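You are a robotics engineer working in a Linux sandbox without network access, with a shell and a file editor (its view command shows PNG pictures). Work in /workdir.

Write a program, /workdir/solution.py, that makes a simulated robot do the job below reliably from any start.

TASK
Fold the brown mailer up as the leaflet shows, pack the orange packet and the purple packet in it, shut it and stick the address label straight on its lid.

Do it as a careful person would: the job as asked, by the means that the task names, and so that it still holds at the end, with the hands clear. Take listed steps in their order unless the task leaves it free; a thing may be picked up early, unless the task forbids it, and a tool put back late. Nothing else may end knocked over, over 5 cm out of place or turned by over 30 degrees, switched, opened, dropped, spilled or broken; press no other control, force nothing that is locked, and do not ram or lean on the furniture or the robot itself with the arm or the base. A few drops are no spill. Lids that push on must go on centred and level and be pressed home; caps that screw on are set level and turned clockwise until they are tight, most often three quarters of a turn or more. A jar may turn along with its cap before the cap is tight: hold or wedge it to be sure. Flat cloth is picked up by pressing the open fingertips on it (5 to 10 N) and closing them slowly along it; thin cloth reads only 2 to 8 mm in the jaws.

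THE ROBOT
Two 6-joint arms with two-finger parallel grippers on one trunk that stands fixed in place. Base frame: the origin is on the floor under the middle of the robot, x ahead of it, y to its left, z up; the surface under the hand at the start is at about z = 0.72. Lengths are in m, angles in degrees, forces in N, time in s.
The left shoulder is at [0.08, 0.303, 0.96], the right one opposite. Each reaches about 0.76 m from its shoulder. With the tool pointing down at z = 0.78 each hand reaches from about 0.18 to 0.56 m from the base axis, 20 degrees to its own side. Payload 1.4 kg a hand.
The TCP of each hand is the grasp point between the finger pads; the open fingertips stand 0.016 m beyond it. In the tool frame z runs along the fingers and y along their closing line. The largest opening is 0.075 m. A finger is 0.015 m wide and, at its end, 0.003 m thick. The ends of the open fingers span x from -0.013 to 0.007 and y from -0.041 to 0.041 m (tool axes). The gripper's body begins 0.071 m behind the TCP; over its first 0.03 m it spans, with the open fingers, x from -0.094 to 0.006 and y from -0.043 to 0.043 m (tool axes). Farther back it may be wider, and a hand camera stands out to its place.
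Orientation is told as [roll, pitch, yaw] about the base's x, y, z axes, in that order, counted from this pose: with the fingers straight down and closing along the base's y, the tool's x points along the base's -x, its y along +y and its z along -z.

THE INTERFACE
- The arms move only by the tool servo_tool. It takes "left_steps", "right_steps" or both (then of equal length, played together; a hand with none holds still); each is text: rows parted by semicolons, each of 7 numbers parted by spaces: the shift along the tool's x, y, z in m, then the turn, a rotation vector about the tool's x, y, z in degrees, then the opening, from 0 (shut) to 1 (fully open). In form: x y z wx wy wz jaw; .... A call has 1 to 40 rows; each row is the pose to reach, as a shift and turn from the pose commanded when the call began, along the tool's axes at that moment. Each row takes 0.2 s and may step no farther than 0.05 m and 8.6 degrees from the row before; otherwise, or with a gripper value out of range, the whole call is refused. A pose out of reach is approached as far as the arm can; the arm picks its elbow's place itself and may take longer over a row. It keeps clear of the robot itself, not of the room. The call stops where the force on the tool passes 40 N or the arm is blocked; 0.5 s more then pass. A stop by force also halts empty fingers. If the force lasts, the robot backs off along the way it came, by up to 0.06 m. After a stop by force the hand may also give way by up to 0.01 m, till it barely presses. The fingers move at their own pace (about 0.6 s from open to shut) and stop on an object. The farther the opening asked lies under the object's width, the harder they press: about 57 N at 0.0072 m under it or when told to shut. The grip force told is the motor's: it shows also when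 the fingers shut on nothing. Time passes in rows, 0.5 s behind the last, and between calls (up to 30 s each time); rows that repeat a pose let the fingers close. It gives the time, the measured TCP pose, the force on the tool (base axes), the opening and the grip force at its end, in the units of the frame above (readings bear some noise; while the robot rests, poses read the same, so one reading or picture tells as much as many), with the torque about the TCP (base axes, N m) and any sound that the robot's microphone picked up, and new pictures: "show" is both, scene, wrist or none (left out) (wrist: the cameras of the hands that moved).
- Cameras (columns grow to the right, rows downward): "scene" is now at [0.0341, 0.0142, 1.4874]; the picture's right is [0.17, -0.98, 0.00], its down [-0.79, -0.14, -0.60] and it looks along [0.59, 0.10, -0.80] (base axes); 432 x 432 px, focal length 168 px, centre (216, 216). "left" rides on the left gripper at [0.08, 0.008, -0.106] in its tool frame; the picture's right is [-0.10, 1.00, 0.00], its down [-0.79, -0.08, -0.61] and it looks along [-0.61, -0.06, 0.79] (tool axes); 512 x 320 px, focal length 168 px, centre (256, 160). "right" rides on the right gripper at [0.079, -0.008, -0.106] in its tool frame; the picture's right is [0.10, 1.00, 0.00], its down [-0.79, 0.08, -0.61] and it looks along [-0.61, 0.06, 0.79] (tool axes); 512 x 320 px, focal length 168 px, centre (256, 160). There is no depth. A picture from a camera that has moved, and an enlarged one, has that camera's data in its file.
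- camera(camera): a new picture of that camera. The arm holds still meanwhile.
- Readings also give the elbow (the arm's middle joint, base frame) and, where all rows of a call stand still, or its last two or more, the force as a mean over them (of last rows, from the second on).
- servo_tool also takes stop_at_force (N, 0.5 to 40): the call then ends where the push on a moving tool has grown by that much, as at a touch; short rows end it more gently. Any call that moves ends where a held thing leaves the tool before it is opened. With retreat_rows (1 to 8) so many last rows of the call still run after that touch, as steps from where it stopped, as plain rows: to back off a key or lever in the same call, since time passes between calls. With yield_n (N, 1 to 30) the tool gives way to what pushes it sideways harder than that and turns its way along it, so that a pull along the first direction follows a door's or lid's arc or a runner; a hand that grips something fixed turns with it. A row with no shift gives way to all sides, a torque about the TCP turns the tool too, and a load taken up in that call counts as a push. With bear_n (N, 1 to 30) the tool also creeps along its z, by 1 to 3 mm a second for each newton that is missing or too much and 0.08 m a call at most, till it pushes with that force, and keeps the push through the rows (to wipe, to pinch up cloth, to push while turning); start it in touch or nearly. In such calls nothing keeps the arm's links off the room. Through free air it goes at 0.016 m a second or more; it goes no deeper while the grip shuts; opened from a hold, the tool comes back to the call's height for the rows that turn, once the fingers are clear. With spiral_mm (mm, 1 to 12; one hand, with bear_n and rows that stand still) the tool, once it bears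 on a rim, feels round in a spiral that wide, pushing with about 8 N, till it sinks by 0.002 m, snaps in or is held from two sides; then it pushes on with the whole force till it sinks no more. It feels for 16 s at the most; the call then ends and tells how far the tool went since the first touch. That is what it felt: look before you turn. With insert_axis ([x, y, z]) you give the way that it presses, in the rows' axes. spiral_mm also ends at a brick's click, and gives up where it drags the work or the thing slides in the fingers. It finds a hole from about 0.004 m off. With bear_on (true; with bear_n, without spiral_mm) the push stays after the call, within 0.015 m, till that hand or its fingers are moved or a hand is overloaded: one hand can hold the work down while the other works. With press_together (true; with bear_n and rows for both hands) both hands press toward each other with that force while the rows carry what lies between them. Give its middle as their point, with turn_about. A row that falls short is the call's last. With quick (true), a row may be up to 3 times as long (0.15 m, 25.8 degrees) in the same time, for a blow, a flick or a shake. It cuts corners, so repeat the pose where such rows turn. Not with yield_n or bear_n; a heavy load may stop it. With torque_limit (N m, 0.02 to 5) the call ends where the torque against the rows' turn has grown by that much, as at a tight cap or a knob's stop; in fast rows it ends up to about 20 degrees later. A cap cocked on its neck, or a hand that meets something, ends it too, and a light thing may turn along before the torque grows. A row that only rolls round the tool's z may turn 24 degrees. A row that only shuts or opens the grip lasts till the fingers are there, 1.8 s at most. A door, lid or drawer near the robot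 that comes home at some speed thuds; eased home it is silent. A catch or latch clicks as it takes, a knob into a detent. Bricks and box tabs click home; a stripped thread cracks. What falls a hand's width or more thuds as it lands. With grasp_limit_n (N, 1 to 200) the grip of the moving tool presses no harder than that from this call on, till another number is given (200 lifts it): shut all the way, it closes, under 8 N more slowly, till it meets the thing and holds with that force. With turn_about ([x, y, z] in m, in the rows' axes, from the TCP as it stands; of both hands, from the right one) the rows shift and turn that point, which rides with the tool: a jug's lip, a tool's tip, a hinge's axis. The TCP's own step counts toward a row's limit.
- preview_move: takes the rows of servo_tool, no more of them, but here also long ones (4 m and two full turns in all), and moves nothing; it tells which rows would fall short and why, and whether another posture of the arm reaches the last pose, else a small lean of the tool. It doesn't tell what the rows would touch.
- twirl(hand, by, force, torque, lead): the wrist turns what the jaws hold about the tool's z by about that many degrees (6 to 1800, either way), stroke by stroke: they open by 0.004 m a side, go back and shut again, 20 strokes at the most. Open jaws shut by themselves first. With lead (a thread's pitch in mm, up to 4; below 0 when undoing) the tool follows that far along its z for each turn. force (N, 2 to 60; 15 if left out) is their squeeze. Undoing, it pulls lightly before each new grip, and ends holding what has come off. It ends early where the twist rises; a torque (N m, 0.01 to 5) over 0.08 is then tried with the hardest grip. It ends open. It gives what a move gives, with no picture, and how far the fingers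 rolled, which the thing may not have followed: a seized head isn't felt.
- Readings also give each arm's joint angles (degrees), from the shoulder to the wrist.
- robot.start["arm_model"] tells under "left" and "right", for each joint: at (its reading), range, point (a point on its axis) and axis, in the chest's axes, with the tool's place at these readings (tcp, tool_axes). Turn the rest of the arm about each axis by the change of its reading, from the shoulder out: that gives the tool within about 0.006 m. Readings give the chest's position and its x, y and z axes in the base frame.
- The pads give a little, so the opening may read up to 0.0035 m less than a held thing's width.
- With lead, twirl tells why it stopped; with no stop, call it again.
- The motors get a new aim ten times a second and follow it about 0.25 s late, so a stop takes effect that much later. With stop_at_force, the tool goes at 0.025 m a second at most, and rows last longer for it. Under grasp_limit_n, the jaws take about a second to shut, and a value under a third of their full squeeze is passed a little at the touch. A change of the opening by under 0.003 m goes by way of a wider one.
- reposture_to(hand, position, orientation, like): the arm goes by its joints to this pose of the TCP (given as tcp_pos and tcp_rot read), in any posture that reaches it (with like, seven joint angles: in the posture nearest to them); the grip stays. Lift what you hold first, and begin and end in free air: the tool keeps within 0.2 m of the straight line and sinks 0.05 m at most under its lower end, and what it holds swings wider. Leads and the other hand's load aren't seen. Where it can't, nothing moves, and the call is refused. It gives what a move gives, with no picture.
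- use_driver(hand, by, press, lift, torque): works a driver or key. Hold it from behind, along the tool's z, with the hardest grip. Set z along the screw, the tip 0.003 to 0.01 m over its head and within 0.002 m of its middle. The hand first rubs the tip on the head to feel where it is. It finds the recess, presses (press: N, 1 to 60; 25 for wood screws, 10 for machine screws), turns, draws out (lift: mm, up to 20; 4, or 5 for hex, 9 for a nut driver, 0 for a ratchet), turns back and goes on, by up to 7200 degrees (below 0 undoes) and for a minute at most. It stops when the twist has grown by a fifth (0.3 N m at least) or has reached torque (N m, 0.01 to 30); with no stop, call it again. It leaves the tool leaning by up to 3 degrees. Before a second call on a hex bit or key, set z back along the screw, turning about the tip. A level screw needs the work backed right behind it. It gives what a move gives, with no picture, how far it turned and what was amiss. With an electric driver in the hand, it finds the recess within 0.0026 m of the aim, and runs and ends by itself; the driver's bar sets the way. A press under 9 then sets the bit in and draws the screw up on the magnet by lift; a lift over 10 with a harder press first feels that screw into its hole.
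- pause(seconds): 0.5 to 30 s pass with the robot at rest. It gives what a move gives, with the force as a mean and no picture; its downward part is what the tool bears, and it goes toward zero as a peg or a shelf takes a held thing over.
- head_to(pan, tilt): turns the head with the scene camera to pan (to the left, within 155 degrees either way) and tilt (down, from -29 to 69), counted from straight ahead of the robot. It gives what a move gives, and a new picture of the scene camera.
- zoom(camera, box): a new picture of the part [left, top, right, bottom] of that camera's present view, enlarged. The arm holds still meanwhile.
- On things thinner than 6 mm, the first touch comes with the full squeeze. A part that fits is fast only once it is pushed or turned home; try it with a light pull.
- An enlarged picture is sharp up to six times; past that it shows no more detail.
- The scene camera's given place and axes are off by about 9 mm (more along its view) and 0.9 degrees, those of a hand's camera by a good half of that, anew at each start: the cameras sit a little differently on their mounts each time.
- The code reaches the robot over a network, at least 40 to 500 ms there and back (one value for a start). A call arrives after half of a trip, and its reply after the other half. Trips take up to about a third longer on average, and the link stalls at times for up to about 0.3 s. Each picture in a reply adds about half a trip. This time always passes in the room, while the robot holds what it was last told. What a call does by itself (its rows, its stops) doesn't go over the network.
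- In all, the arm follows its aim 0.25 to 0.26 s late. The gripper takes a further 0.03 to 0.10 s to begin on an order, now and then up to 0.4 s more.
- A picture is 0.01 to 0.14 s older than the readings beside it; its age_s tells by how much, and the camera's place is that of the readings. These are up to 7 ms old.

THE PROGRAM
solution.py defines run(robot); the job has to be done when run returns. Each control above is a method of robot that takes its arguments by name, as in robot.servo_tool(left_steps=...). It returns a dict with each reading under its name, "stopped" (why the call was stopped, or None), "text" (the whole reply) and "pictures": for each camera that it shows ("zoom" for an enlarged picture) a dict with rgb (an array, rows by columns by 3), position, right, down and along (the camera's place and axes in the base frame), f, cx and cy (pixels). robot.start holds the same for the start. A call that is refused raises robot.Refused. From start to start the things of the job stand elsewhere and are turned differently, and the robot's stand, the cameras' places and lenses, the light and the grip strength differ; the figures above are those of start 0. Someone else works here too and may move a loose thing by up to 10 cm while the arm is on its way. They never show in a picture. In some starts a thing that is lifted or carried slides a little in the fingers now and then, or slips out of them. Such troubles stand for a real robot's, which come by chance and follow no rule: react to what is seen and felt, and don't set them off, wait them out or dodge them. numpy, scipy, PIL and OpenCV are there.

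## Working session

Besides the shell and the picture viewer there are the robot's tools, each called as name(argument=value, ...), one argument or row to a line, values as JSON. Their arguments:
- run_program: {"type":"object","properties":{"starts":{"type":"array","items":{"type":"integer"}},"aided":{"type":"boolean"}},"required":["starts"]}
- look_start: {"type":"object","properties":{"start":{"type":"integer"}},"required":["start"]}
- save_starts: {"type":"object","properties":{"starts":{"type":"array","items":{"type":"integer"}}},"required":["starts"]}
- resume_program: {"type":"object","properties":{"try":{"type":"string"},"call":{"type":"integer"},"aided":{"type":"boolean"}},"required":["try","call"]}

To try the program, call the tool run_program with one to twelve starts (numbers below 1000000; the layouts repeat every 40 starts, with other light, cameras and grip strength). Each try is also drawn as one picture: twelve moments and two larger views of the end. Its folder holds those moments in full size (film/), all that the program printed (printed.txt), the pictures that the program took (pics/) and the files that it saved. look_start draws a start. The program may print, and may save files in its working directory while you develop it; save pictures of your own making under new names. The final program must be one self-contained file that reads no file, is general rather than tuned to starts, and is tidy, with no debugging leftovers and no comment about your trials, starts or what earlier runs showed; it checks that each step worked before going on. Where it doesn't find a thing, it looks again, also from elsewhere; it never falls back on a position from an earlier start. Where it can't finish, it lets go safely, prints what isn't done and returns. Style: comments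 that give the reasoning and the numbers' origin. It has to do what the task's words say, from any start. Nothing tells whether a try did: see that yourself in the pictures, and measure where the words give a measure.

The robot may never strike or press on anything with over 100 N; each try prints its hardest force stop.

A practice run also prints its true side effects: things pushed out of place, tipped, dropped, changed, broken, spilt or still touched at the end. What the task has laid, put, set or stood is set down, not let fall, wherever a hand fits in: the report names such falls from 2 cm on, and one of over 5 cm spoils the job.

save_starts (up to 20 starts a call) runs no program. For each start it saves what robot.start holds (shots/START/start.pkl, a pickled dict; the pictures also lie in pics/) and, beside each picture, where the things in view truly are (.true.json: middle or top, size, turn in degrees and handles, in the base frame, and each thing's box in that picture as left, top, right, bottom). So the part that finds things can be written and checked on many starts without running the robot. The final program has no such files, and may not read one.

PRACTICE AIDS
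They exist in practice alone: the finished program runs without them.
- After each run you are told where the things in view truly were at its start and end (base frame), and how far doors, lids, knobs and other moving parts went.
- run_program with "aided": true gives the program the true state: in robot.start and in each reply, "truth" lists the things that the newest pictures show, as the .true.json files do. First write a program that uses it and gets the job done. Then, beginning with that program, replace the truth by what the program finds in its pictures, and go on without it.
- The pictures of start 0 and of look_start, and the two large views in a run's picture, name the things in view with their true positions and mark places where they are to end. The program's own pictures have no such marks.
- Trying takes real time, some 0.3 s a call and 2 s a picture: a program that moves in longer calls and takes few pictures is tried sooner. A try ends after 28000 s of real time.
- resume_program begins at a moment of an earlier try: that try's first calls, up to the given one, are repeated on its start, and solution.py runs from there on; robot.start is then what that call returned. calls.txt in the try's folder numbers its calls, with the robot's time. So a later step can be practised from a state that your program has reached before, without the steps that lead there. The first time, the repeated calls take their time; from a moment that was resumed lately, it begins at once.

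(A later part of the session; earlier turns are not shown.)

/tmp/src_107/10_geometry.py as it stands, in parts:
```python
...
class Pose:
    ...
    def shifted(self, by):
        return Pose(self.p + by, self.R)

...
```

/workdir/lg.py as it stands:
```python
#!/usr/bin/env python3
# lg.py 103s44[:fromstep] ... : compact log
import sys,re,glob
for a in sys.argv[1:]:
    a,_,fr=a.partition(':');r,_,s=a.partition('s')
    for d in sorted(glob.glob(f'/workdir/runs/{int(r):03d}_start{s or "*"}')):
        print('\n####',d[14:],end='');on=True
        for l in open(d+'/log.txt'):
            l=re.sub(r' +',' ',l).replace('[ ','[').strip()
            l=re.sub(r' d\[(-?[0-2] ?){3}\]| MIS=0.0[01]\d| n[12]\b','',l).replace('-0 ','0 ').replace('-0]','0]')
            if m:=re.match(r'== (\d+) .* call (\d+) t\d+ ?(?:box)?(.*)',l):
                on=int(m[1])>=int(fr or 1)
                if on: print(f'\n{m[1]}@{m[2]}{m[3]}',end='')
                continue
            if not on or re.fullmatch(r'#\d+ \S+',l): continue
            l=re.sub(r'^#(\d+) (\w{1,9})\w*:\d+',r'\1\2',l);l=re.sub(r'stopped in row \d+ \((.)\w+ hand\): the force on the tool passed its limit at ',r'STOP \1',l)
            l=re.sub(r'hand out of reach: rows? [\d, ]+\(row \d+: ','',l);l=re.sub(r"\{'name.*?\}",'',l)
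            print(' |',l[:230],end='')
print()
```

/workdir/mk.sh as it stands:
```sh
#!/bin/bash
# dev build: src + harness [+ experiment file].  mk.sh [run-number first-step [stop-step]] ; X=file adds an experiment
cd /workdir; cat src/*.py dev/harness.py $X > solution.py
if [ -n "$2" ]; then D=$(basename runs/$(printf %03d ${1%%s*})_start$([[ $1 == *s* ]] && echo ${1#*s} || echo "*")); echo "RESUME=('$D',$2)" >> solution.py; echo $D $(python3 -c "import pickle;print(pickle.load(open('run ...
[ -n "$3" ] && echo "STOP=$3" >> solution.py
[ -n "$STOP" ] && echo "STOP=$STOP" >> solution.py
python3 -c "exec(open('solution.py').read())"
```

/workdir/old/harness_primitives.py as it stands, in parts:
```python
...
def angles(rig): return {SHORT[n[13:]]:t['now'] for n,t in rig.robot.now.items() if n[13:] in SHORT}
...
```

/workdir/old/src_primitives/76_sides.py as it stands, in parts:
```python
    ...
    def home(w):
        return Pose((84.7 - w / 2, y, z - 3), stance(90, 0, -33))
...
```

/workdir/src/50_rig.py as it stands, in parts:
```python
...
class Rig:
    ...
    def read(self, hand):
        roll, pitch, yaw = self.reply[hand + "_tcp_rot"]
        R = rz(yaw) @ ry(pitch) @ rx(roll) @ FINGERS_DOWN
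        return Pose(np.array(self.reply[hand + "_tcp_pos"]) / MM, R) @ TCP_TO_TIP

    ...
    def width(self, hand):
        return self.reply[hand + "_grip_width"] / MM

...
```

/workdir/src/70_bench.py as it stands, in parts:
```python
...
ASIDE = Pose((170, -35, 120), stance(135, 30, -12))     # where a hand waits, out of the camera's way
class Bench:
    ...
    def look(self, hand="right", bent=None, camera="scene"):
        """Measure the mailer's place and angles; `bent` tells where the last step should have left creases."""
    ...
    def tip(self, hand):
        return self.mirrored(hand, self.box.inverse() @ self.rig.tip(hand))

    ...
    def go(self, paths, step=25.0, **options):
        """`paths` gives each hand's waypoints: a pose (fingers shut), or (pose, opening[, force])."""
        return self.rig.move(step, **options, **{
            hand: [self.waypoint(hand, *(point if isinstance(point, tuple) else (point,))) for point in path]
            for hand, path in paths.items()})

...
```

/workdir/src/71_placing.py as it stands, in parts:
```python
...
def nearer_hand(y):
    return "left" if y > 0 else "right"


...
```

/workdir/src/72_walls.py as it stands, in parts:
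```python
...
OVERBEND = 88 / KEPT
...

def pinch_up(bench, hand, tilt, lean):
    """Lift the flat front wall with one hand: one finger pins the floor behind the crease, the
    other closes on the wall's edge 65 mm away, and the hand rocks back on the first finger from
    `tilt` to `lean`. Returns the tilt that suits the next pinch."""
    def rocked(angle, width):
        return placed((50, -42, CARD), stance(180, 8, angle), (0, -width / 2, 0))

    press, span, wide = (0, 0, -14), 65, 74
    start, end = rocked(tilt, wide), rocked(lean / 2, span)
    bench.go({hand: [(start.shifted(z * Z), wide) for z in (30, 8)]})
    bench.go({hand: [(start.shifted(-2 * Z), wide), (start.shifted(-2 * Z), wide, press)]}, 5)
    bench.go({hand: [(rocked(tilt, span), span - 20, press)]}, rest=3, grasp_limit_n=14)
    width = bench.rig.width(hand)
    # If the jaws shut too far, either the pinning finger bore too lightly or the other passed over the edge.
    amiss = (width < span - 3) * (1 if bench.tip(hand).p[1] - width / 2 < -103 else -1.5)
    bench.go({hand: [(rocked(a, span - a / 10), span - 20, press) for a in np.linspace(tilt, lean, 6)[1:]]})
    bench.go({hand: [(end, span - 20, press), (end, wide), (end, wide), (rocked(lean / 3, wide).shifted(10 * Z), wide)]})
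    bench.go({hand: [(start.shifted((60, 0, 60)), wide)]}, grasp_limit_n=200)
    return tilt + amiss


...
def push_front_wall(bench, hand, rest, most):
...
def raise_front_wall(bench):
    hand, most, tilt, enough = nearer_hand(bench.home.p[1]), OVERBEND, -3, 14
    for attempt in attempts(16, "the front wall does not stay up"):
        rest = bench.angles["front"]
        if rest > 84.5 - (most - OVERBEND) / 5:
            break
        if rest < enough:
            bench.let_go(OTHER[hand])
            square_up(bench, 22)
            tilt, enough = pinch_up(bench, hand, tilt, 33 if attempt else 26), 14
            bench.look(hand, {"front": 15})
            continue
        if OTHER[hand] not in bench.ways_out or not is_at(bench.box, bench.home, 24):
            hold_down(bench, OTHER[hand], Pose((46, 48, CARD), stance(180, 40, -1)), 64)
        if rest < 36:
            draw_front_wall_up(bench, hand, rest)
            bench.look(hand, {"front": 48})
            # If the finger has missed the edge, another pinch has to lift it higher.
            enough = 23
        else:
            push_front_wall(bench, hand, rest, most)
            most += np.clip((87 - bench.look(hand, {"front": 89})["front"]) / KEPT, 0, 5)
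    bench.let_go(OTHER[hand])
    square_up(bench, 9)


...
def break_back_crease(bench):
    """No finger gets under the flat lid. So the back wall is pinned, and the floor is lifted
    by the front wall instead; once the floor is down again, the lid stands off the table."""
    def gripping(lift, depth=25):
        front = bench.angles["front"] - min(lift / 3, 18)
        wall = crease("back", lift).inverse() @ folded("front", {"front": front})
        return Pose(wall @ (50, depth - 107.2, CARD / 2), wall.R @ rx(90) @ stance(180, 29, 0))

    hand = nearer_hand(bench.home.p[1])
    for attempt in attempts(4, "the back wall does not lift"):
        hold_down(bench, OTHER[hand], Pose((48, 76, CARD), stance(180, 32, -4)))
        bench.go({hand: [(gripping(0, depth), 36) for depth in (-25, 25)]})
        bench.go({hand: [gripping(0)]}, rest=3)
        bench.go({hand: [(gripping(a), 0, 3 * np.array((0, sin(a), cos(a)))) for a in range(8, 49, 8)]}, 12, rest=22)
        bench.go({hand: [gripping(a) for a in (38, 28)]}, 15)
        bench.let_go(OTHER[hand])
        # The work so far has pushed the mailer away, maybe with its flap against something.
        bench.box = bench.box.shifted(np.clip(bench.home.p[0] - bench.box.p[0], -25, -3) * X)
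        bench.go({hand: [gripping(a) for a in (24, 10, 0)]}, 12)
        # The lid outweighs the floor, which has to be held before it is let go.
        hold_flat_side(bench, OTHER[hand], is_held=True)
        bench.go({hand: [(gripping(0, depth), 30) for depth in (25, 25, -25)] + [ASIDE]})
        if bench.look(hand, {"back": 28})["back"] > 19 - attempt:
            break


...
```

```bash
cd /workdir && cat src/74_ears.py src/76_sides.py src/78_flaps.py
```

```text
# -------------------------------------------------------------------- ears

# Strokes that turn an ear in: the side from which the hand comes and to which it leaves, and by
# the ear's angle, the stance in which only the fingertips touch the card. The wing above the
# back ear is in the way, so that ear is pushed half way from behind it and then from in front.
EAR_STROKES = {
    "back ear": [((45, 0, 30), {-40: (90, 45, 10), 0: (90, 45, 10), 40: (88, 50, 5), 70: (82, 56, -8), 110: (80, 60, -16)}),
                 ((10, -20, 70), {30: (172, 34, -26), 90: (180, 42, -26), 154: (190, 42, -20)})],
    "front ear": [((10, 0, 70), {-40: (180, 20, -24), 0: (180, 20, -24), 45: (180, 38, -14), 90: (165, 44, -10),
                                 154: (145, 46, -4)})]}


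def turn_ear(bench, hand, ear):
    """The tip pushes low on the ear; higher up it would tip the wall over instead."""
    side = 1 if ear == "back ear" else -1

    def on_ear(angle, force=0.0):
        along, inward = np.array([(cos(angle), -side * sin(angle), 0), (-sin(angle), -side * cos(angle), 0)])
        height = np.interp(angle, (40, 75, 140), (8, 20, 15))
        return Pose((80, side * 52.5, height) + 36 * along - 5 * inward, stance(*blend(angle, stroke))), 0, force * inward

    def leaving(angle):
        pose = on_ear(angle)[0]
        return [pose, Pose(pose.p + away, pose.toward(ASIDE, 0.3).R)]

    for away, stroke in EAR_STROKES[ear]:
        first, last = min(stroke), max(stroke)
        if first < 0:
            first = min(first, int(bench.side(hand)[ear]) - 22)
        bench.go({hand: leaving(first)[::-1]})
        bench.go({hand: [on_ear(a, 3 if a < 60 else 2) for a in range(first + 25, last, 18)]}, 8)
        bench.follow(hand, [on_ear(last, 2)])
        bench.rig.wait(SETTING_S if last > 150 else 2)
        bench.go({hand: [on_ear(a * last) for a in (0.85, 0.7, 0.55)] + leaving(0.45 * last - 10)}, 15)


def turn_ears(bench, hand):
    for _ in attempts(4, f"the {hand} ears do not stay turned in"):
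        ears = [ear for ear in EAR_STROKES if bench.side(hand)[ear] < 78]
        if not ears:
            break
        hold_floor(bench, OTHER[hand])
        for ear in ears:
            turn_ear(bench, hand, ear)
        bench.go({hand: [ASIDE]})
        bench.look(hand, dict.fromkeys(ears, 90))


# -------------------------------------------------------------- side walls

def side_panel(outer, bend):
    """The inner wall's pose; `bend` is that of the two creases at the wall's top together."""
    top = min(0.8 * bend, 80)
    return folded("inner", {"outer": outer, "top": top, "inner": bend - top})


def lift_inner_wall(bench, hand):
    """Push on the flat side's free edge and carry it up in an arc. With 5 to 8 N that breaks the top
    crease; less would break the outer one, and more the inner one. Returns whether it has."""
    def on_edge(outer, bend, clear=0.0, force=0.0, up=0.0):
        axes = stance(90, np.interp(outer + bend, (0, 12, 50), (3, 2, -22)), -23)
        return placed(side_panel(outer, bend) @ (197.7 + clear, -10, 0) + (level + up) * Z, axes, flank(1, 0)), 0, -force * X

    level = 0.0
    for attempt in range(4):
        bench.go({hand: [on_edge(0, 0, 8, up=z) for z in (50, 7)]})
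        bench.go({hand: [on_edge(0, 0, 8, up=-3 - level)]}, 2)
        level += bench.tip(hand).p[2] - on_edge(0, 0)[0].p[2] - 0.2 * attempt
        bench.go({hand: [on_edge(0, 0, 8)] + [on_edge(0, 0, -2, 7, up) for up in (0, 0, -2)]}, 6)
        if bench.tip(hand).p[0] < 190:
            continue
        # At first the tip reaches no lower than the card, and would soon slip off it. After a short
        # lift the edge stays 2 mm above the table, and the tip gets a hold that lasts.
        bench.go({hand: [on_edge(1, 6, 0, 7), on_edge(1, 4, 0, 4), on_edge(1, 3, 0, 1), on_edge(1, 2, 5), on_edge(0, 0, 6, up=-1),
                         on_edge(0, 0, 5), on_edge(0, 0, -2, 7), on_edge(0, 0, -2, 7)]}, 5)
        bench.go({hand: [on_edge(o, b, 0, f) for o, b, f in ((2, 8, 7), (6, 20, 7), (8, 30, 7), (8, 45, 7), (8, 58, 5))]}, 8, rest=10)
        # A tip that has slipped off the edge has run on to where it was aimed.
        held = np.linalg.norm(bench.rig.tip(hand).p - bench.rig.aim(hand).p) > 5
        bench.go({hand: [on_edge(8, 58, 15)]})
        if held:
            return True
    bench.go({hand: [ASIDE]})
    return False


def carry_side_up(bench, hand):
    """Take the lifted inner wall in the jaws, and pull the outer wall upright by it."""
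    def astride(bend, depth, opening, clear=0.0):
        """The outer finger's pad on the free edge, `depth` up from its tip."""
        return placed(side_panel(0, bend) @ (197.7 + clear, -10, 0), stance(90, 0, -24), (0, -opening / 2, -depth)), opening

    def gripping(outer, bend, depth=23):
        axes = stance(90, 90 - outer - bend, np.interp(outer, (0, 45, 90), (-24, -31, -34)))
        return placed(side_panel(outer, bend) @ (197.7, -10, CARD / 2), axes, (0, 0, -depth))

    end = gripping(0, 90, 20)
    bench.go({hand: [astride(40, 0, 50, 25), astride(18, 14, 70, 10)]})
    bench.go({hand: [(*astride(b, 14, w), -2 * X) for b, w in ((18, 66), (32, 60), (46, 50), (60, 40), (75, 26))]
              + [astride(90, 20, 10)]}, 8)
    bench.go({hand: [end]}, rest=3)
    if bench.rig.width(hand) > 1:
        bench.go({hand: [(gripping(o, 90 - 0.88 * o), 0, 3 * np.array((-sin(o), 0, cos(o))))
                         for o in range(15, 91, 15)]}, 8, rest=15)
        end = gripping(45, 45)
        bench.go({hand: [gripping(68, 32), end]}, 12)
    bench.go({hand: [(end, 20), (end, 20), (end.shifted(35 * Z), 20), ASIDE.shifted(20 * Z)]}, 12)


def raise_side(bench, hand):
    side = bench.side(hand)
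    for _ in attempts(5, f"the {hand} side wall does not come up"):
        if side["outer"] > 28:
            break
        hold_floor(bench, OTHER[hand])
        if side["top"] + side["inner"] > 18 or lift_inner_wall(bench, hand):
            carry_side_up(bench, hand)
        side = bench.look(hand, {"outer": 48, "top": 36, "inner": 3})


def right_walls(bench, hand):
    """The side only rolls over ears that stand level, and only past a wing that is behind it."""
    def at_front(y, z):
        return Pose((68, y, z), stance(180, 35, -12))

    def behind_wing(x, y, z):
        return placed((x, y, z), stance(85, 12, -8), front_edge(0))

    def at_wing(y):
        return placed((108, y, 130), stance(150, 20, -35), flank(-1, 0))

    high = ASIDE.shifted(20 * Z)
    for attempt in range(4):
        side = bench.side(hand)
        wing = folded("wing", side) @ (108, 180, CARD)
        if side["front"] < 85 - attempt:
            bench.go({hand: [at_front(-95, 110), at_front(-95, 42)]})
            bench.go({hand: [(at_front(-56, 42), 0, 2 * Y)] * 2 + [at_front(-95, 42)]}, 8)
            bench.go({hand: [at_front(-95, 110), high]})
        elif side["back"] > 83 and wing[1] > 51:
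            break
        if side["back"] <= 83:
            far = wing[1] + 22
            bench.go({hand: [behind_wing(150, 40, 175), behind_wing(86, far, 175), behind_wing(86, far, 118)]})
            bench.go({hand: [(behind_wing(86, 49 - 2 * attempt, 122), 0, -1.5 * Y)] * 4 + [behind_wing(86, 78, 122)]}, 8)
            bench.go({hand: [behind_wing(100, 78, 180), behind_wing(150, 40, 180), high]})
        elif wing[1] <= 51:
            bench.go({hand: [at_wing(10), at_wing(30)]})
            bench.go({hand: [at_wing(52 + 2 * attempt)] * 2 + [at_wing(20)]}, 5)
            bench.go({hand: [high]})
        bench.look(hand, {"front": 88, "back": 86})


def roll_over(bench, hand):
    """Roll the side over the ears, and pinch the double wall until its tabs sink into their slots."""
    def on_inner(outer, bend, out, opening=0.0):
        """The inner finger's tip on the inner wall's outer face, 10 mm from its free edge."""
        corner = np.interp(outer + bend, (150, 210), (3.3, 0))
        return placed(side_panel(outer, bend) @ (187.7, -12, 0), stance(90, out, -33), (0, opening / 2 + corner, 0))

    def astride(opening, deeper=0.0):
        """The outer pad where the outer wall's face belongs. The double wall is 10 mm thick."""
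        return Pose((84.7 - max(opening, 10) / 2, y, z - 3), stance(90, 0, -33)) @ Pose(deeper * Z), opening

    clicks, side = bench.rig.clicks, bench.side(hand)
    if side["outer"] + side["top"] + side["inner"] < 125:
        rest = min(side["outer"] - 2, 45)
        start = on_inner(rest, 90 - rest, 12).shifted(25 * X)
        bench.go({hand: [start.shifted(35 * Z), start]})
        bench.go({hand: [(on_inner(o, b, out, w), w, -2 * X) for o, b, out, w in (
            (rest, 90 - rest, 12, 0), (70, 54, 12, 25), (85, 66, 18, 58), (90, 84, 24, 74))]}, 12)
    else:
        # A side that has sprung back out lies on the ears, and the outer finger stands it up again.
        bench.go({hand: [(on_inner(90, 90, 24, 60).shifted((x, 0, z)), 60) for x, z in ((45, 50), (45, 6), (0, 6))]}, 12)
    bench.go({hand: [(on_inner(90, b, out, w), w) for b, out, w in (
        (90, 24, 60), (110, 17, 53), (135, 9, 43), (150, 4, 33))]}, 8)
    _, y, z = bench.tip(hand).p
    bench.go({hand: [astride(24)]}, 8, rest=25)
    for _ in range(5):
        # The slots give the tabs 1 mm of play, and they would skid right across. So the jaws
        # stroke the inner wall down, both while they shut and while they open again.
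        bench.go({hand: [astride(19), astride(15)]})
        bench.go({hand: [astride(opening, 1.5 * row) for row, opening in enumerate(np.linspace(14, 7.5, 8), 1)]})
        bench.go({hand: [astride(*stroke) for stroke in ((10, 13), (13, 14.5), (16, 13), (20, 11))]})
        if bench.rig.clicks > clicks:
            break
    end, _ = astride(10)
    bench.go({hand: [(end, 30)] * 2 + [(end.shifted(100 * Z), 30), ASIDE.shifted(20 * Z)]}, 15)


def press_wall_top(bench, hand):
    """A wall that stays up without a click has its tabs only just in the slots."""
    top = Pose((76, -12, 56), stance(90, 0, -33))
    bench.go({hand: [top.shifted(z * Z) for z in (60, 10)]})
    bench.go({hand: [top] + [(top.shifted(-2 * Z), 0, -10 * Z)] * 3 + [top.shifted(5 * Z)]}, 6)
    bench.go({hand: [top.shifted(60 * Z), ASIDE.shifted(20 * Z)]})


def roll_side(bench, hand):
    clicks = bench.rig.clicks
    for _ in attempts(5, f"the {hand} wall's tabs do not take"):
        right_walls(bench, hand)
        roll_over(bench, hand)
        if bench.rig.clicks == clicks and bench.look(hand, {"outer": 52, "top": 45, "inner": 60})["outer"] > 80:
            press_wall_top(bench, hand)
        if bench.rig.clicks > clicks:
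            break
    bench.lock(hand, {"front ear": 89, "back ear": 89, "outer": 90, "top": 82, "inner": 98})
    bench.look()


# --------------------------------------------------------------- lid wings

def bend_wing(bench, hand, most):
    lid = bench.side(hand)

    def on_wing(angle, force=0.0):
        wing = folded("wing", lid | {"wing": angle})
        axes = stance(*blend(angle, {-40: (150, 55, 5), 0: (150, 55, 0), 60: (150, 58, -20), 160: (150, 61, -34)}))
        return Pose(wing @ (104, 143, -4), axes), 0, force * wing.R[:, 2]

    start, end = on_wing(-45)[0], on_wing(60)[0]
    bench.go({hand: [Pose(start.p + (50, -5, 10), start.toward(ASIDE, 0.5).R), start]})
    bench.go({hand: [on_wing(a, 4 if a < 60 else 3) for a in range(-20, 151, 24)]}, 8)
    bench.follow(hand, [on_wing(most, 3)])
    bench.rig.wait(SETTING_S)
    bench.go({hand: [on_wing(a) for a in (140, 115, 90)] + [end, ASIDE]}, 15)


def fold_wing(bench, hand):
    held = Pose((1, -9, CARD), stance(188, 27, -5))
    hold_down(bench, OTHER[hand], held, way=[held.shifted((0, -50, 80)), held.shifted((0, -10, 60))])
    for attempt in attempts(3, f"the {hand} wing does not stay folded"):
        bend_wing(bench, hand, 165 + 4 * attempt)
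        if bench.look(hand, {"wing": 94})["wing"] > 84:
            break
    bench.let_go(OTHER[hand])
```

```bash
cd /workdir && cat src/80_packets.py src/85_lid.py src/88_label.py
```

```text
# ----------------------------------------------------------------- packets

GENTLE_GRIP_N = 6                   # the full squeeze crushes a packet


def reach_room(hand, tip):
    """Like joint_room, but an elbow that is nearly straight has only millimetres left, and the
    corners of the gripper's body, of its camera and of the wrist have to stay off the robot's stand."""
    nearest = (tip @ [(-94, 0, -122), (100, 0, -148), (-44, 0, -205)])[:, 0].min()
    return min(joint_room(hand, tip), inverse(hand, tip)[2] - JOINT_LOW[2] - 13, (nearest - 130) / 2)


def packet_grip(bench, packet):
    """The hand, and its pose in the packet's frame, that suit both the pick and the mailer best."""
    options = []
    for hand, frame, lean in product(HANDS, (packet, packet @ Pose(R=rz(180))), range(15, 31, 5)):
        grip = hand_at((-8, 0, 5), 0, lean, 180)
        laid = bench.box @ Pose(R=rz(90 - 90 * SIDE[hand]))
        room = min(reach_room(hand, pose @ grip) for pose in (frame, frame.shifted(60 * Z), laid))
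        options.append((min(room, 25) - abs(lean - 22) / 10, hand, frame, grip))
    return max(options, key=lambda option: option[0])


def carry_in(bench, hand, frame, grip, layer):
    """Take the packet at `frame` and lay it in the tray. The hand comes in from the front, under
    the wings. Returns whether the jaws still had the packet down there."""
    def packet_at(x, y, z):
        return bench.box @ Pose((-x * SIDE[hand], y, z), rx(9) @ rz(90 - 90 * SIDE[hand]))

    def holding(x, y, z):
        return packet_at(x, y, z) @ grip

    rig, pick, level, is_laid = bench.rig, frame @ grip, CARD + layer * PACKET[2] + 3, False
    rig.move(15, **{hand: pick})
    rig.move(rest=5, grasp_limit_n=GENTLE_GRIP_N, **{hand: (pick, 0)})
    if abs(rig.width(hand) - PACKET[1]) > 6:
        rig.move(15, **{hand: [(pick, FULL_OPENING), pick.shifted(70 * Z)]})
    else:
        # It is carried low, so that it would not fall far. The wrist cannot roll through a yaw of 180.
        lifted, waiting = frame.shifted(32 * Z), packet_at(200, -60, 32)
        halfway = Pose((lifted.p + waiting.p) / 2, rz((lifted.yaw + waiting.yaw) / 2))
        rig.move(20, **{hand: [pose @ grip for pose in (lifted, halfway, waiting)]})
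        bench.has_moved()
        # It crosses the walls 40 mm above them, since it may have slid in the jaws and hang lower.
        beside, ahead, high, low = holding(165, -60, 96), holding(-4, -60, 96), holding(-4, -14, 92), holding(-4, 0, level)
        rig.move(20, **{hand: [holding(175, -60, 32), beside]})
        if rig.width(hand) > PACKET[1] - 6:
            rig.move(20, **{hand: [ahead, high]})
            rig.move(10, rest=2, **{hand: [holding(-4, -14, 70), holding(-4, -4, level + 12), low]})
            is_laid = rig.width(hand) > PACKET[1] - 6
            rig.move(rest=2, **{hand: (low, 56)})
            rig.move(12, **{hand: [holding(-4, -3, level + 20), (holding(-4, -14, 70), 10), ahead, beside]})
    rig.move(grasp_limit_n=200, **{hand: (rig.aim(hand).shifted(30 * Z), FULL_OPENING)})
    rig.park(hand)
    return is_laid


def is_packed(bench, colour, layer, is_laid):
    """Whether the packet's top shows well within the walls. Glare can make it as pale as the card;
    then what the jaws felt has to do."""
    picture = bench.rig.close_up(bench.box.p, 110)
    packet, contrast = match_outline(picture, coloured(picture, colour, 1), PACKET_SHAPE, (CARD + (layer + 1) * PACKET[2],),
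                                     (0, 0), (45, 35), 1.5, range(0, 180, 5), bench.box)
    return (abs(outline_at(bench.box.inverse() @ packet, PACKET_SHAPE)) < (78, 54)).all() if contrast > 0.17 else is_laid


def pack(bench, colour, layer):
    rig = bench.rig
    for attempt in attempts(10, f"the {colour} packet does not go in"):
        square_up(bench, 30)
        rig.park(*HANDS)
        packet = find_packet(rig, colour)
        room, hand, frame, grip = packet_grip(bench, packet)
        # A packet that is out of easy reach, or that keeps being missed, is drawn nearer to the mailer.
        if room < 4 or attempt % 4 == 3:
            slide_packet(rig, packet, packet.p + 80 * unit(bench.box @ (-250, 0, 0) - packet.p))
            continue
        rig.move(35, **{hand: ((frame @ grip).shifted(70 * Z), FULL_OPENING)})
        # From above it, the hand's own camera tells whether the packet is still there.
        picture = rig.hand_picture(hand)
        frame, contrast = match_outline(picture, coloured(picture, colour), PACKET_SHAPE, (0, PACKET[2]), frame.p, (15, 15), 1,
                                        frame.yaw + np.arange(-9, 10, 1.5))
        if contrast < 0.6:
            rig.park(hand)
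            continue
        is_laid = carry_in(bench, hand, frame, grip, layer)
        aimed_at = bench.box
        bench.look()
        if is_packed(bench, colour, layer, is_laid and is_at(bench.box, aimed_at, 18)):
            return


# ----------------------------------------------------------------- the lid

SIDE_VIEW = Pose((160, -35, 205), stance(150, 28, -12))


def fence_in(bench, hand):
    """Stand the open fingers behind the back wall, the lower one on the table: the packed tray
    cannot be held down any more, and this keeps it from being pushed away."""
    stand = placed((48, 57, 0), stance(90, 45, 7), (6, -35 - 3.3, 0))
    hold_down(bench, hand, stand, 70, [stand.shifted((115, 16, 30)), stand.shifted((0, 12, 10))])


def crease_lid(bench, hand, lid):
    """Break the tuck flap's crease and the lid's, in one grip on the flap."""
    def gripping(angle, tuck=0.0, depth=30):
        flap = folded("tuck", lid | {"lid": angle, "tuck": tuck})
        return Pose(flap @ (0, 257.7 - depth, CARD / 2), flap.R @ rx(-90) @ stance(180, 34, 0))

    above, start = (gripping(lid["lid"], lid["tuck"], depth) for depth in (-15, 30))
    bench.go({hand: [(pose, 40) for pose in (above.shifted((80, -70, 0)), above.shifted(30 * X), start)]})
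    bench.go({hand: [start]}, rest=3)
    bench.go({hand: [(gripping(5, a).shifted(3 * Y), 0, (0, 2, -4)) for a in range(11, 72, 15)]}, 8, rest=20)
    bench.go({hand: [(gripping(a, 74 - a).shifted(3 * Y), 0, (0, 1, -4)) for a in range(15, 66, 10)]}, 10, rest=25)
    bench.go({hand: [(gripping(a, 74 - a).shifted(3 * Y), 0, (0, 1, -1)) for a in (55, 45, 36)]}, 12)
    bench.go({hand: [(gripping(36, 38, depth).shifted(3 * Y), 24) for depth in (30, 30, -14)]}, 15)


def fold_tuck(bench, hand, lid):
    """Push the flap's edge toward the lid's hinge: that bends the flap without shutting the lid."""
    def on_edge(angle, tuck, push=0.0, clear=0.0):
        edge = folded("tuck", lid | {"lid": angle, "tuck": tuck}) @ (-12, 257.7 + clear, 0)
        way = unit(folded("back", lid) @ (-12, 107.2, 0) - edge)
        lean = min(20, 252 - lid["back"] - angle - tuck)
        return placed(edge, rx(-lean) @ stance(180, 34, 0), flank(-1, 9)), 0, push * (way - 0.2 * Z)

    start = on_edge(lid["lid"], lid["tuck"], clear=14)[0]
    bench.go({hand: [start.shifted((60, -25, 35)), start.shifted((0, -12, 15)), start]}, 15)
    for tuck in np.linspace(lid["tuck"], 120, 7)[1:]:
        bench.follow(hand, [on_edge(np.interp(tuck - lid["tuck"], (0, 35), (lid["lid"], 46)), tuck, 7)])
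    bench.rig.wait(SETTING_S)
    end = on_edge(42, 55, clear=10)[0]
    bench.go({hand: [on_edge(44, tuck) for tuck in (105, 85, 70)] + [end, end.shifted(50 * Z)]}, 12)


def shut_lid(bench, hand, lid):
    """The front fingertip steers the flap in behind the front wall while the rear one lowers the lid."""
    def fingers(angle, y, z, opening, lean, push=0.0, down=0.0, least=0):
        """The front tip where it has the lid `angle` from upright; turned on with a lid that is past that."""
        turned = Pose(hinge, rx(max(least, lid["back"] + lid["lid"] - 90 - angle))) @ Pose((0, -54.5, -56))
        pose = turned @ placed((-12, y, z), rx(lean) @ stance(180, 30, 0), (6, opening / 2, 0))
        return pose, opening, turned.R @ (0, push, -down)

    hinge = folded("back", lid) @ (0, 107.2, CARD / 2)
    start, opening, _ = fingers(32, -36, 145, 46, 0, least=-15)
    bench.go({hand: [(start.shifted(z * Z), opening) for z in (45, 0)]})
    for way in ((37, -38, 119, 46, 0, 2, 3), (49, -37, 101, 46, 8, 3, 5), (58, -36, 80, 46, 16, 4, 5),
                (63, -38, 70, 46, 19, 4, 5), (68, -42, 62, 46, 20, 3, 5), (76, -47, 58, 46, 12, 3, 6)):
        bench.follow(hand, [fingers(*way)])
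    # The flap is now 20 mm inside, and the rear finger can move up to the lid's front to press it home.
    for way in ((80, -62, 60, 62, 6, 0, 5), (85, -78, 59, 72, 3, 0, 5), (90, -86, 57, 72, 0, 0, 6), (90, -86, 57, 72, 0, 0, 12)):
        bench.go({hand: [fingers(*way)]}, 7, rest=3)
    bench.rig.wait(SETTING_S)
    bench.go({hand: [fingers(90, -86, z, 72, 0) for z in (58, 120)]}, 10)


def shut_mailer(bench, hand="right"):
    def measure(lid, tuck):
        """From above, the lid's angles hardly show, so the hand looks at them from the side."""
        for _ in attempts(4, "the mailer does not lie still"):
            here, opening = bench.tip(hand), bench.rig.arms[hand].opening
            bench.go({hand: [(Pose((*here.p[:2], max(here.p[2] + 15, 175)), here.R), opening), (SIDE_VIEW, opening)]})
            bench.look(hand, {"lid": lid, "tuck": tuck}, camera=hand)
            if not bench.has_moved():
                break
        # Now that the flap hangs over the side walls, the tray cannot be slid by them; it stays where it is.
        bench.home = bench.box

    fenced = None
    for _ in attempts(7, "the lid does not stay shut"):
        lid = bench.side(hand)
        if lid["back"] + lid["lid"] > 172:
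            break
        if not fenced or np.linalg.norm(bench.box.p - fenced.p) > 25:
            fence_in(bench, OTHER[hand])
            fenced = bench.box
        if lid["lid"] < 20 or lid["tuck"] < 12:
            crease_lid(bench, hand, lid)
            measure(36, 26)
        elif lid["tuck"] < 55:
            fold_tuck(bench, hand, lid)
            measure(36, 70)
        else:
            shut_lid(bench, hand, lid)
            measure(92, 86)
    bench.let_go(OTHER[hand])
    for side in HANDS:
        bench.lock(side, {"front": 88, "back": 89, "lid": 92, "tuck": 86, "wing": 92})


# --------------------------------------------------------------- the label
# Its frame stands on the table under its middle; it is fed out toward -y.

LID_HEIGHT = 55.5
LABEL_PLACE = Pose((18, 1, 0))      # on the lid, a little right of its middle, as in the leaflet
LABEL_PITCH = 50                    # flatter than this, the gripper's body would meet the table
LABEL_BITE = 14                     # how much of the label lies between the pads


def holding_label(frame, grip, y, z, opening=0.0, pitch=LABEL_PITCH, depth=0.0):
    """The waypoint that has the lower pad at (0, y, z) of `frame`, `depth` from its tip, and the label
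    pointing along +y and `pitch` degrees down. `grip` is the hand's pose in the label's frame."""
    return frame @ Pose((0, y, z), rx(-pitch)) @ grip.shifted((0, 35 - LABEL_BITE + depth, opening / 2)), opening


def label_grip(hand, label):
    """Fingers one above the other, turned aside in the label's plane if the robot's stand is in the way."""
    def grip(swing):
        return Pose((0, LABEL_BITE - 35, 0), rz(swing) @ rx(-90) @ rz(90 - 90 * SIDE[hand]))

    def merit(swing):
        poses = [holding_label(label, grip(swing), y, FEEDER_HEIGHT + z)[0] for y, z in ((-50, -10), (-15, 5), (0, 85))]
        return min(*(reach_room(hand, pose) for pose in poses), 14) - abs(swing) / 8

    return grip(max(range(-30, 31, 10), key=merit))


def take_label(rig, hand, label):
    """The label's free end stands 21 mm out from the feeder. The lower finger bends it up, so that
    the hand can grip it from above, and the hand peels the rest off the backing."""
    def under_edge(y, z, opening=44):
        return holding_label(label, grip, y - 35, FEEDER_HEIGHT + z, opening, depth=LABEL_BITE)

    for _ in attempts(4, "the label does not stay where it was seen"):
        label = find_label(rig, label)
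        grip = label_grip(hand, label)
        rig.move(25, **{hand: under_edge(-22, 60)})
        picture = rig.hand_picture(hand)
        label, contrast = match_outline(picture, white(picture), LABEL_SHAPE, (FEEDER_HEIGHT,), label.p, (10, 10), 0.7,
                                        label.yaw + np.arange(-5, 6))
        if contrast > 0.6:
            break
        rig.park(hand)
    if rig.move(20, stop_at_force=25, **{hand: under_edge(-22, -8)}):
        raise Failed("the label's end does not stand free")
    rig.settle(hand, *under_edge(0, -8))
    # Pushed edge on, the label would shoot off. So the finger rises before it follows the edge's arc.
    y, z = 21 * (1 - cos(LABEL_PITCH)), 21 * sin(LABEL_PITCH)
    rig.move(5, **{hand: [under_edge(0, 11), under_edge(y, z)]})
    rig.move(3, rest=3, **{hand: under_edge(y, z, 0)})
    rig.move(5, **{hand: [under_edge(y + on, z + up, 0) for on, up in ((5, 15), (12, 30), (15, 50), (15, 80))]})
    return grip


def see_label(rig, plane, height=0.0):
    """The label's pose in a plane, near that plane's origin, or None."""
    picture = rig.close_up(plane @ (0, 0, height), 130)
    pose, contrast = match_outline(picture, white(picture), LABEL_SHAPE, (height,), (0, 0), (35, 35), 0.7, range(-30, 31), plane)
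    return pose if contrast > 0.6 else None


def lay_label(bench, hand, grip):
    """The label hangs straight on from the pads, 56 mm of it. Its far edge is set on the lid first,
    and the rest laid down from there. The other hand presses that end on and then holds the
    mailer, which weighs less than it takes to peel the lower finger off the glue."""
    def holding(y, z, *more):
        return holding_label(bench.box @ LABEL_PLACE, grip, y, LID_HEIGHT + z, *more)

    rig, helper = bench.rig, OTHER[hand]
    middle = bench.mirrored(helper, LABEL_PLACE).p + LID_HEIGHT * Z
    far_end, behind = Pose(middle + 21 * Y, stance(180, 24, 4)), Pose(middle + (10, 43, 0), stance(150, 48, 23))
    rig.move(20, **{hand: holding(-4, 60)})
    for y, z in ((-4, 42), (-14, 27), (-19, 14), (-21, 7)):
        rig.settle(hand, *holding(y, z))
    bench.go({helper: [(far_end.shifted(by), 8) for by in ((100, 10, 60), (0, 0, 40), (0, 0, 12))]})
    bench.go({helper: [(far_end, 8)] + [(far_end.shifted(-2 * Z), 8, -6 * Z)] * 4 + [(far_end.shifted(10 * Z), 8)]}, 5)
    hold_down(bench, helper, behind, way=[behind.shifted(25 * Z)], is_held=True, force=7)
    rig.move(6, **{hand: [holding(-23, 5, opening, pitch) for pitch, opening in ((60, 10), (75, 20), (85, 20))]
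                   + [holding(-52, 8, 24, 85), holding(-62, 20, 24, 80)]})
    rig.move(20, **{hand: holding(-75, 70, 24, 65)})
    rig.park(hand)
    bench.let_go(helper)


def press_label(bench, hand, label):
    """Dab it down all over; wiping would drag the mailer along."""
    spots = [bench.mirrored(hand, label @ Pose((0, y, LID_HEIGHT))).p for y in (0, 10, 20, 29, -10, -20, -29)]
    for opening in (8, 42):
        poses = [Pose(spot, stance(90, 0, -20)) for spot in spots]
        bench.go({hand: [(poses[0].shifted(30 * Z), opening)]})
        bench.has_moved()
        bench.go({hand: [(pose.shifted(z * Z), opening, -force * Z) for pose in poses
                         for z, force in ((7, 0), (0, 5), (0, 5), (7, 0))]}, 8)
    bench.go({hand: [poses[0].shifted(60 * Z)]})


def stick_label(bench):
    rig, held = bench.rig, None
    rig.park(*HANDS)
    label = find_label(rig)
    hand = nearer_hand(label.p[1])
    # The wrist only rolls far enough if the mailer's front is turned toward that shoulder.
    bench.home = on_table(max(400, bench.table.edge + 75), 25 * SIDE[hand], -90 - 26 * SIDE[hand])
    for _ in attempts(4, "the label does not go on"):
        bench.look()
        square_up(bench, 16)
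        rig.park(*HANDS)
        # A label that was held and is not on the lid may still be on the finger.
        if not held:
            grip = take_label(rig, hand, label)
        # Held nearly level, the label shows the scene camera how it sits in the fingers.
        rig.move(20, **{hand: [holding_label(bench.box @ LABEL_PLACE, grip, -16, z, pitch=pitch)
                               for z, pitch in ((150, LABEL_PITCH), (90, 20))]})
        held = see_label(rig, rig.tip(hand) @ grip.inverse())
        if held:
            bench.look()
            lay_label(bench, hand, held.inverse() @ rig.tip(hand))
        rig.park(*HANDS)
        bench.look()
        stuck = see_label(rig, bench.box @ LABEL_PLACE, LID_HEIGHT + 2)
        if stuck:
            break
    press_label(bench, hand, bench.box.inverse() @ stuck)
    rig.park(hand)
```

```bash
cd /workdir && cat dev/ed.py && python3 - <<'E'
exec(open('dev/ed.py').read())
f='src/72_walls.py'
s=open(f).read()
def r(a,b):
    global s
    assert s.count(a)==1,(a,s.count(a))
    s=s.replace(a,b)
r('def pinch_up(bench, hand, tilt, lean):','def pinch_up(bench, hand, tilt, force, lean):')
r('Returns the tilt that suits the next pinch.','Returns the tilt and the force that suit the next pinch.')
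r('press, span, wide = (0, 0, -14), 65, 74','press, span, wide = -force * Z, 65, 74')
r('''    width = bench.rig.width(hand)
    # If the jaws shut too far''','''    width = bench.rig.width(hand)
    # The pinning finger slides unless the push still reads 15 N now; a folded arm gives less than it is told.
    missing = max(0, 18 - bench.rig.reply[hand + "_wrist_force"][2])
    # If the jaws shut too far''')
r('    return tilt + amiss\n','    return tilt + amiss * (missing < 3), min(force + missing, 26)\n')
r('hand, most, tilt, enough = nearer_hand(bench.home.p[1]), OVERBEND, -3, 14','hand, most, tilt, force, enough = nearer_hand(bench.home.p[1]), OVERBEND, -3, 14, 14')
r('''            tilt, enough = pinch_up(bench, hand, tilt, 33 if attempt else 26), 14
''','''            (tilt, force), enough = pinch_up(bench, hand, tilt, force, 33 if attempt else 26), 14
''')
r('''        bench.go({hand: [gripping(a) for a in (24, 10, 0)]}, 12)
''','''        for lifts in ((24, 15), (8, 0)):
            # If the wall has slipped out, the empty jaws must not come down on it.
            if bench.rig.width(hand) > 1:
                bench.go({hand: [gripping(a) for a in lifts]}, 12)
''')
r('''        bench.go({hand: [(gripping(0, depth), 30) for depth in (25, 25, -25)] + [ASIDE]})
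        if bench.look(hand, {"back": 28})["back"] > 19 - attempt:
            break
''','''        bench.go({hand: [(bench.tip(hand).shifted(z * Z), 30) for z in (0, 0, 50)] + [ASIDE]})
        if bench.look(hand, {"back": 28})["front"] < 75:
            push_front_wall(bench, hand, bench.angles["front"], OVERBEND)
            bench.look(hand, {"front": 89})
        if bench.angles["back"] > 19 - attempt:
            break
''')
open(f,'w').write(s)
E
./mk.sh 143s153 2 5
```

```text
import glob,re
def sub(a,b,n=1):
    hits=[f for f in glob.glob('/workdir/src/*.py') if a in open(f).read()];assert len(hits)==1,(a,hits)
    s=open(hits[0]).read();assert s.count(a)==n,(a,s.count(a));open(hits[0],'w').write(s.replace(a,b))
def redef(text):
    """replace the top-level or method definition of that name"""
    text=text.strip('\n');m=re.match(r'( *)(def|class) (\w+)',text);ind=m[1]
    pat=re.compile(rf'^{ind}{m[2]} {m[3]}\b.*\n(?:(?:{ind} +.*)?\n)*',re.M)
    hits=[f for f in glob.glob('/workdir/src/*.py') if pat.search(open(f).read())];assert len(hits)==1,(m[3],hits)
    s=open(hits[0]).read();assert len(pat.findall(s))==1;o=pat.search(s);tail=len(o[0])-len(o[0].rstrip('\n'))
    open(hits[0],'w').write(s[:o.start()]+text+'\n'*tail+s[o.end():])
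def undef(name,ind=''):
    pat=re.compile(rf'^{ind}def {name}\b.*\n(?:(?:{ind} +.*)?\n)*',re.M)
    hits=[f for f in glob.glob('/workdir/src/*.py') if pat.search(open(f).read())];assert len(hits)==1
    s=open(hits[0]).read();open(hits[0],'w').write(pat.sub('',s))
143_start153 202
```

resume_program(
  try="143_start153",
  call=202,
  aided=true,
)

```text
start 153: the program ran to its end; ended at 497 s after 76 calls; force stops 0; side effects: none; picture: runs/144_start153/film.png
truly, at the start (base frame, m): brown mailer middle [0.355, -0.185, 0.721], turned 34.0 degrees; orange packet middle [0.398, 0.129, 0.728], turned 165.0 degrees; brown mailer inside top [0.353, -0.182, 0.723], turned 34.0 degrees; purple packet middle [0.557, 0.115, 0.728], turned -31.0 degrees; address label middle [0.36, -0.419, 0.795], turned -95.0 degrees; axle cap middle [0.345, 0.484, 0.742], turned 81.0 degrees; paper bobbin middle [0.42, 0.56, 0.777], turned -118.0 degrees; brown mailer front wall middle [0.4, -0.252, 0.721], turned to 0.0 degrees (shut 90.0, open 0.0); brown mailer left front ear middle [0.314, -0.308, 0.721], turned to -0.0 degrees (shut 90.0, open 0.0); pin cap middle [0.28, 0.485, 0.738], turned -47.0 degrees; label feeder middle [0.408, -0.423, 0.757], turned -95.0 degrees; bobbin cradle middle [0.365, 0.53, 0.73], turned -90.0 degrees; brown mailer left outer wall middle [0.263, -0.247, 0.721], turned to -0.0 degrees (shut 90.0, open 0.0); wooden hub middle [0.29, 0.565, 0.746], turned -118.0 degrees; brown mailer left wall top middle [0.237, -0.264, 0.721], turned to 0.0 degrees (shut 90.0, open 0.0); brown mailer right front ear middle [0.485, -0.194, 0.721], turned to -0.0 degrees (shut 90.0, open 0.0)
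truly, at the end (base frame, m): brown mailer middle [0.37, 0.13, 0.722], turned -84.0 degrees; orange packet middle [0.32, 0.397, 0.728], turned -163.0 degrees; brown mailer inside top [0.374, 0.13, 0.723], turned -84.0 degrees; purple packet middle [0.636, 0.306, 0.728], turned -23.0 degrees; address label middle [0.36, -0.419, 0.795], turned -95.0 degrees; brown mailer left lid wing middle [0.416, 0.227, 0.828], turned to 1.4 degrees (shut 90.0, open 0.0); brown mailer right front ear middle [0.323, 0.022, 0.747], turned to -9.8 degrees (shut 90.0, open 0.0); brown mailer left front ear middle [0.3, 0.225, 0.747], turned to -9.8 degrees (shut 90.0, open 0.0); brown mailer right lid wing middle [0.436, 0.045, 0.828], turned to 0.5 degrees (shut 90.0, open 0.0); brown mailer right inner wall middle [0.388, -0.041, 0.722], turned to 0.6 degrees (shut 90.0, open 0.0); brown mailer left inner wall middle [0.351, 0.301, 0.722], turned to -0.0 degrees (shut 90.0, open 0.0); brown mailer right wall top middle [0.385, -0.011, 0.722], turned to -0.6 degrees (shut 90.0, open 0.0); brown mailer left wall top middle [0.354, 0.271, 0.722], turned to 0.0 degrees (shut 90.0, open 0.0); brown mailer right outer wall middle [0.382, 0.019, 0.722], turned to -0.0 degrees (shut 90.0, open 0.0); brown mailer left outer wall middle [0.357, 0.24, 0.721], turned to 0.0 degrees (shut 90.0, open 0.0); brown mailer left back ear middle [0.416, 0.238, 0.747], turned to -10.6 degrees (shut 90.0, open 0.0)
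truly, parts that move: brown mailer front wall turns from 90 (shut) to 0 (open) degrees: 0 at the start, 0 to 144.6 on the way, 85.8 at the end; brown mailer left front ear turns from 90 (shut) to 0 (open) degrees: -0 at the start, -23.3 to 0.3 on the way, -9.8 at the end; brown mailer left outer wall turns from 90 (shut) to 0 (open) degrees: -0 at the start, -0 to 1.6 on the way, 0 at the end; brown mailer left wall top turns from 90 (shut) to 0 (open) degrees: 0 at the start, 0 to 0 on the way, 0 at the end; brown mailer right front ear turns from 90 (shut) to 0 (open) degrees: -0 at the start, -23.3 to 0.5 on the way, -9.8 at the end; brown mailer left inner wall turns from 90 (shut) to 0 (open) degrees: 0 at the start, 0 to 0 on the way, -0 at the end; brown mailer lid turns from 90 (shut) to 0 (open) degrees: -0 at the start, -0.1 to 9.7 on the way, 1.2 at the end; brown mailer back wall turns from 90 (shut) to 0 (open) degrees: -0 at the start, -0.1 to 146.9 on the way, 146.9 at the end
```

```bash
cd /workdir; ./lg.py 144s153:2; grep -E "pinch_up:(10|11) " runs/144*/trace.txt | head -20
```

```text
#### 144_start153
2@202 [374 118] -85 | 216raise_fro d[1 -3 0] F=13. | 223raise_fro mv[0 4 0] F=20. | 228hold_down d[1 -3 0] | 233raise_fro F=44. | 245raise_fro d[1 -3 0] F=86. Lfe=-10. Rfe=-11.
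3@246 [380 121] -86 | 248has_moved d[1 -3 0] | 251hold_down d[1 -3 0] | 262break_bac d[1 -3 0] B=21
4@262 [375 121] -86 | 268raise_bac B=80 | 277raise_bac d[1 -3 1] B=88 Lbe=-10 Rbe=-11.
5@278 [374 121] -86
#204 t290 pinch_up:10 d[0 -2 1] |l [ 51 -81  -1] e[-2  7  6] F[-1  2 19] w73.8
#205 t292 pinch_up:11 d[0 -0 1] |l [ 52 -81   0] e[-2  3  4] F[-3 -1 10] w55.6
#211 t302 pinch_up:10 d[1 -2 0] |l [ 53 -84  -2] e[-2 10  7] F[-3  4 28] w73.7
#212 t303 pinch_up:11 d[1 1 0] |l [ 53 -81  -1] e[-3  8  6] F[-4 -2 21] w60.1
#218 t314 pinch_up:10 d[1 -2 0] |l [ 53 -83  -2] e[-1  9  6] F[ 1 -1 26] w73.7
#219 t315 pinch_up:11 d[1 0 0] |l [ 53 -78  -2] e[-2 10  5] F[-1 -1 25] w61.9
```

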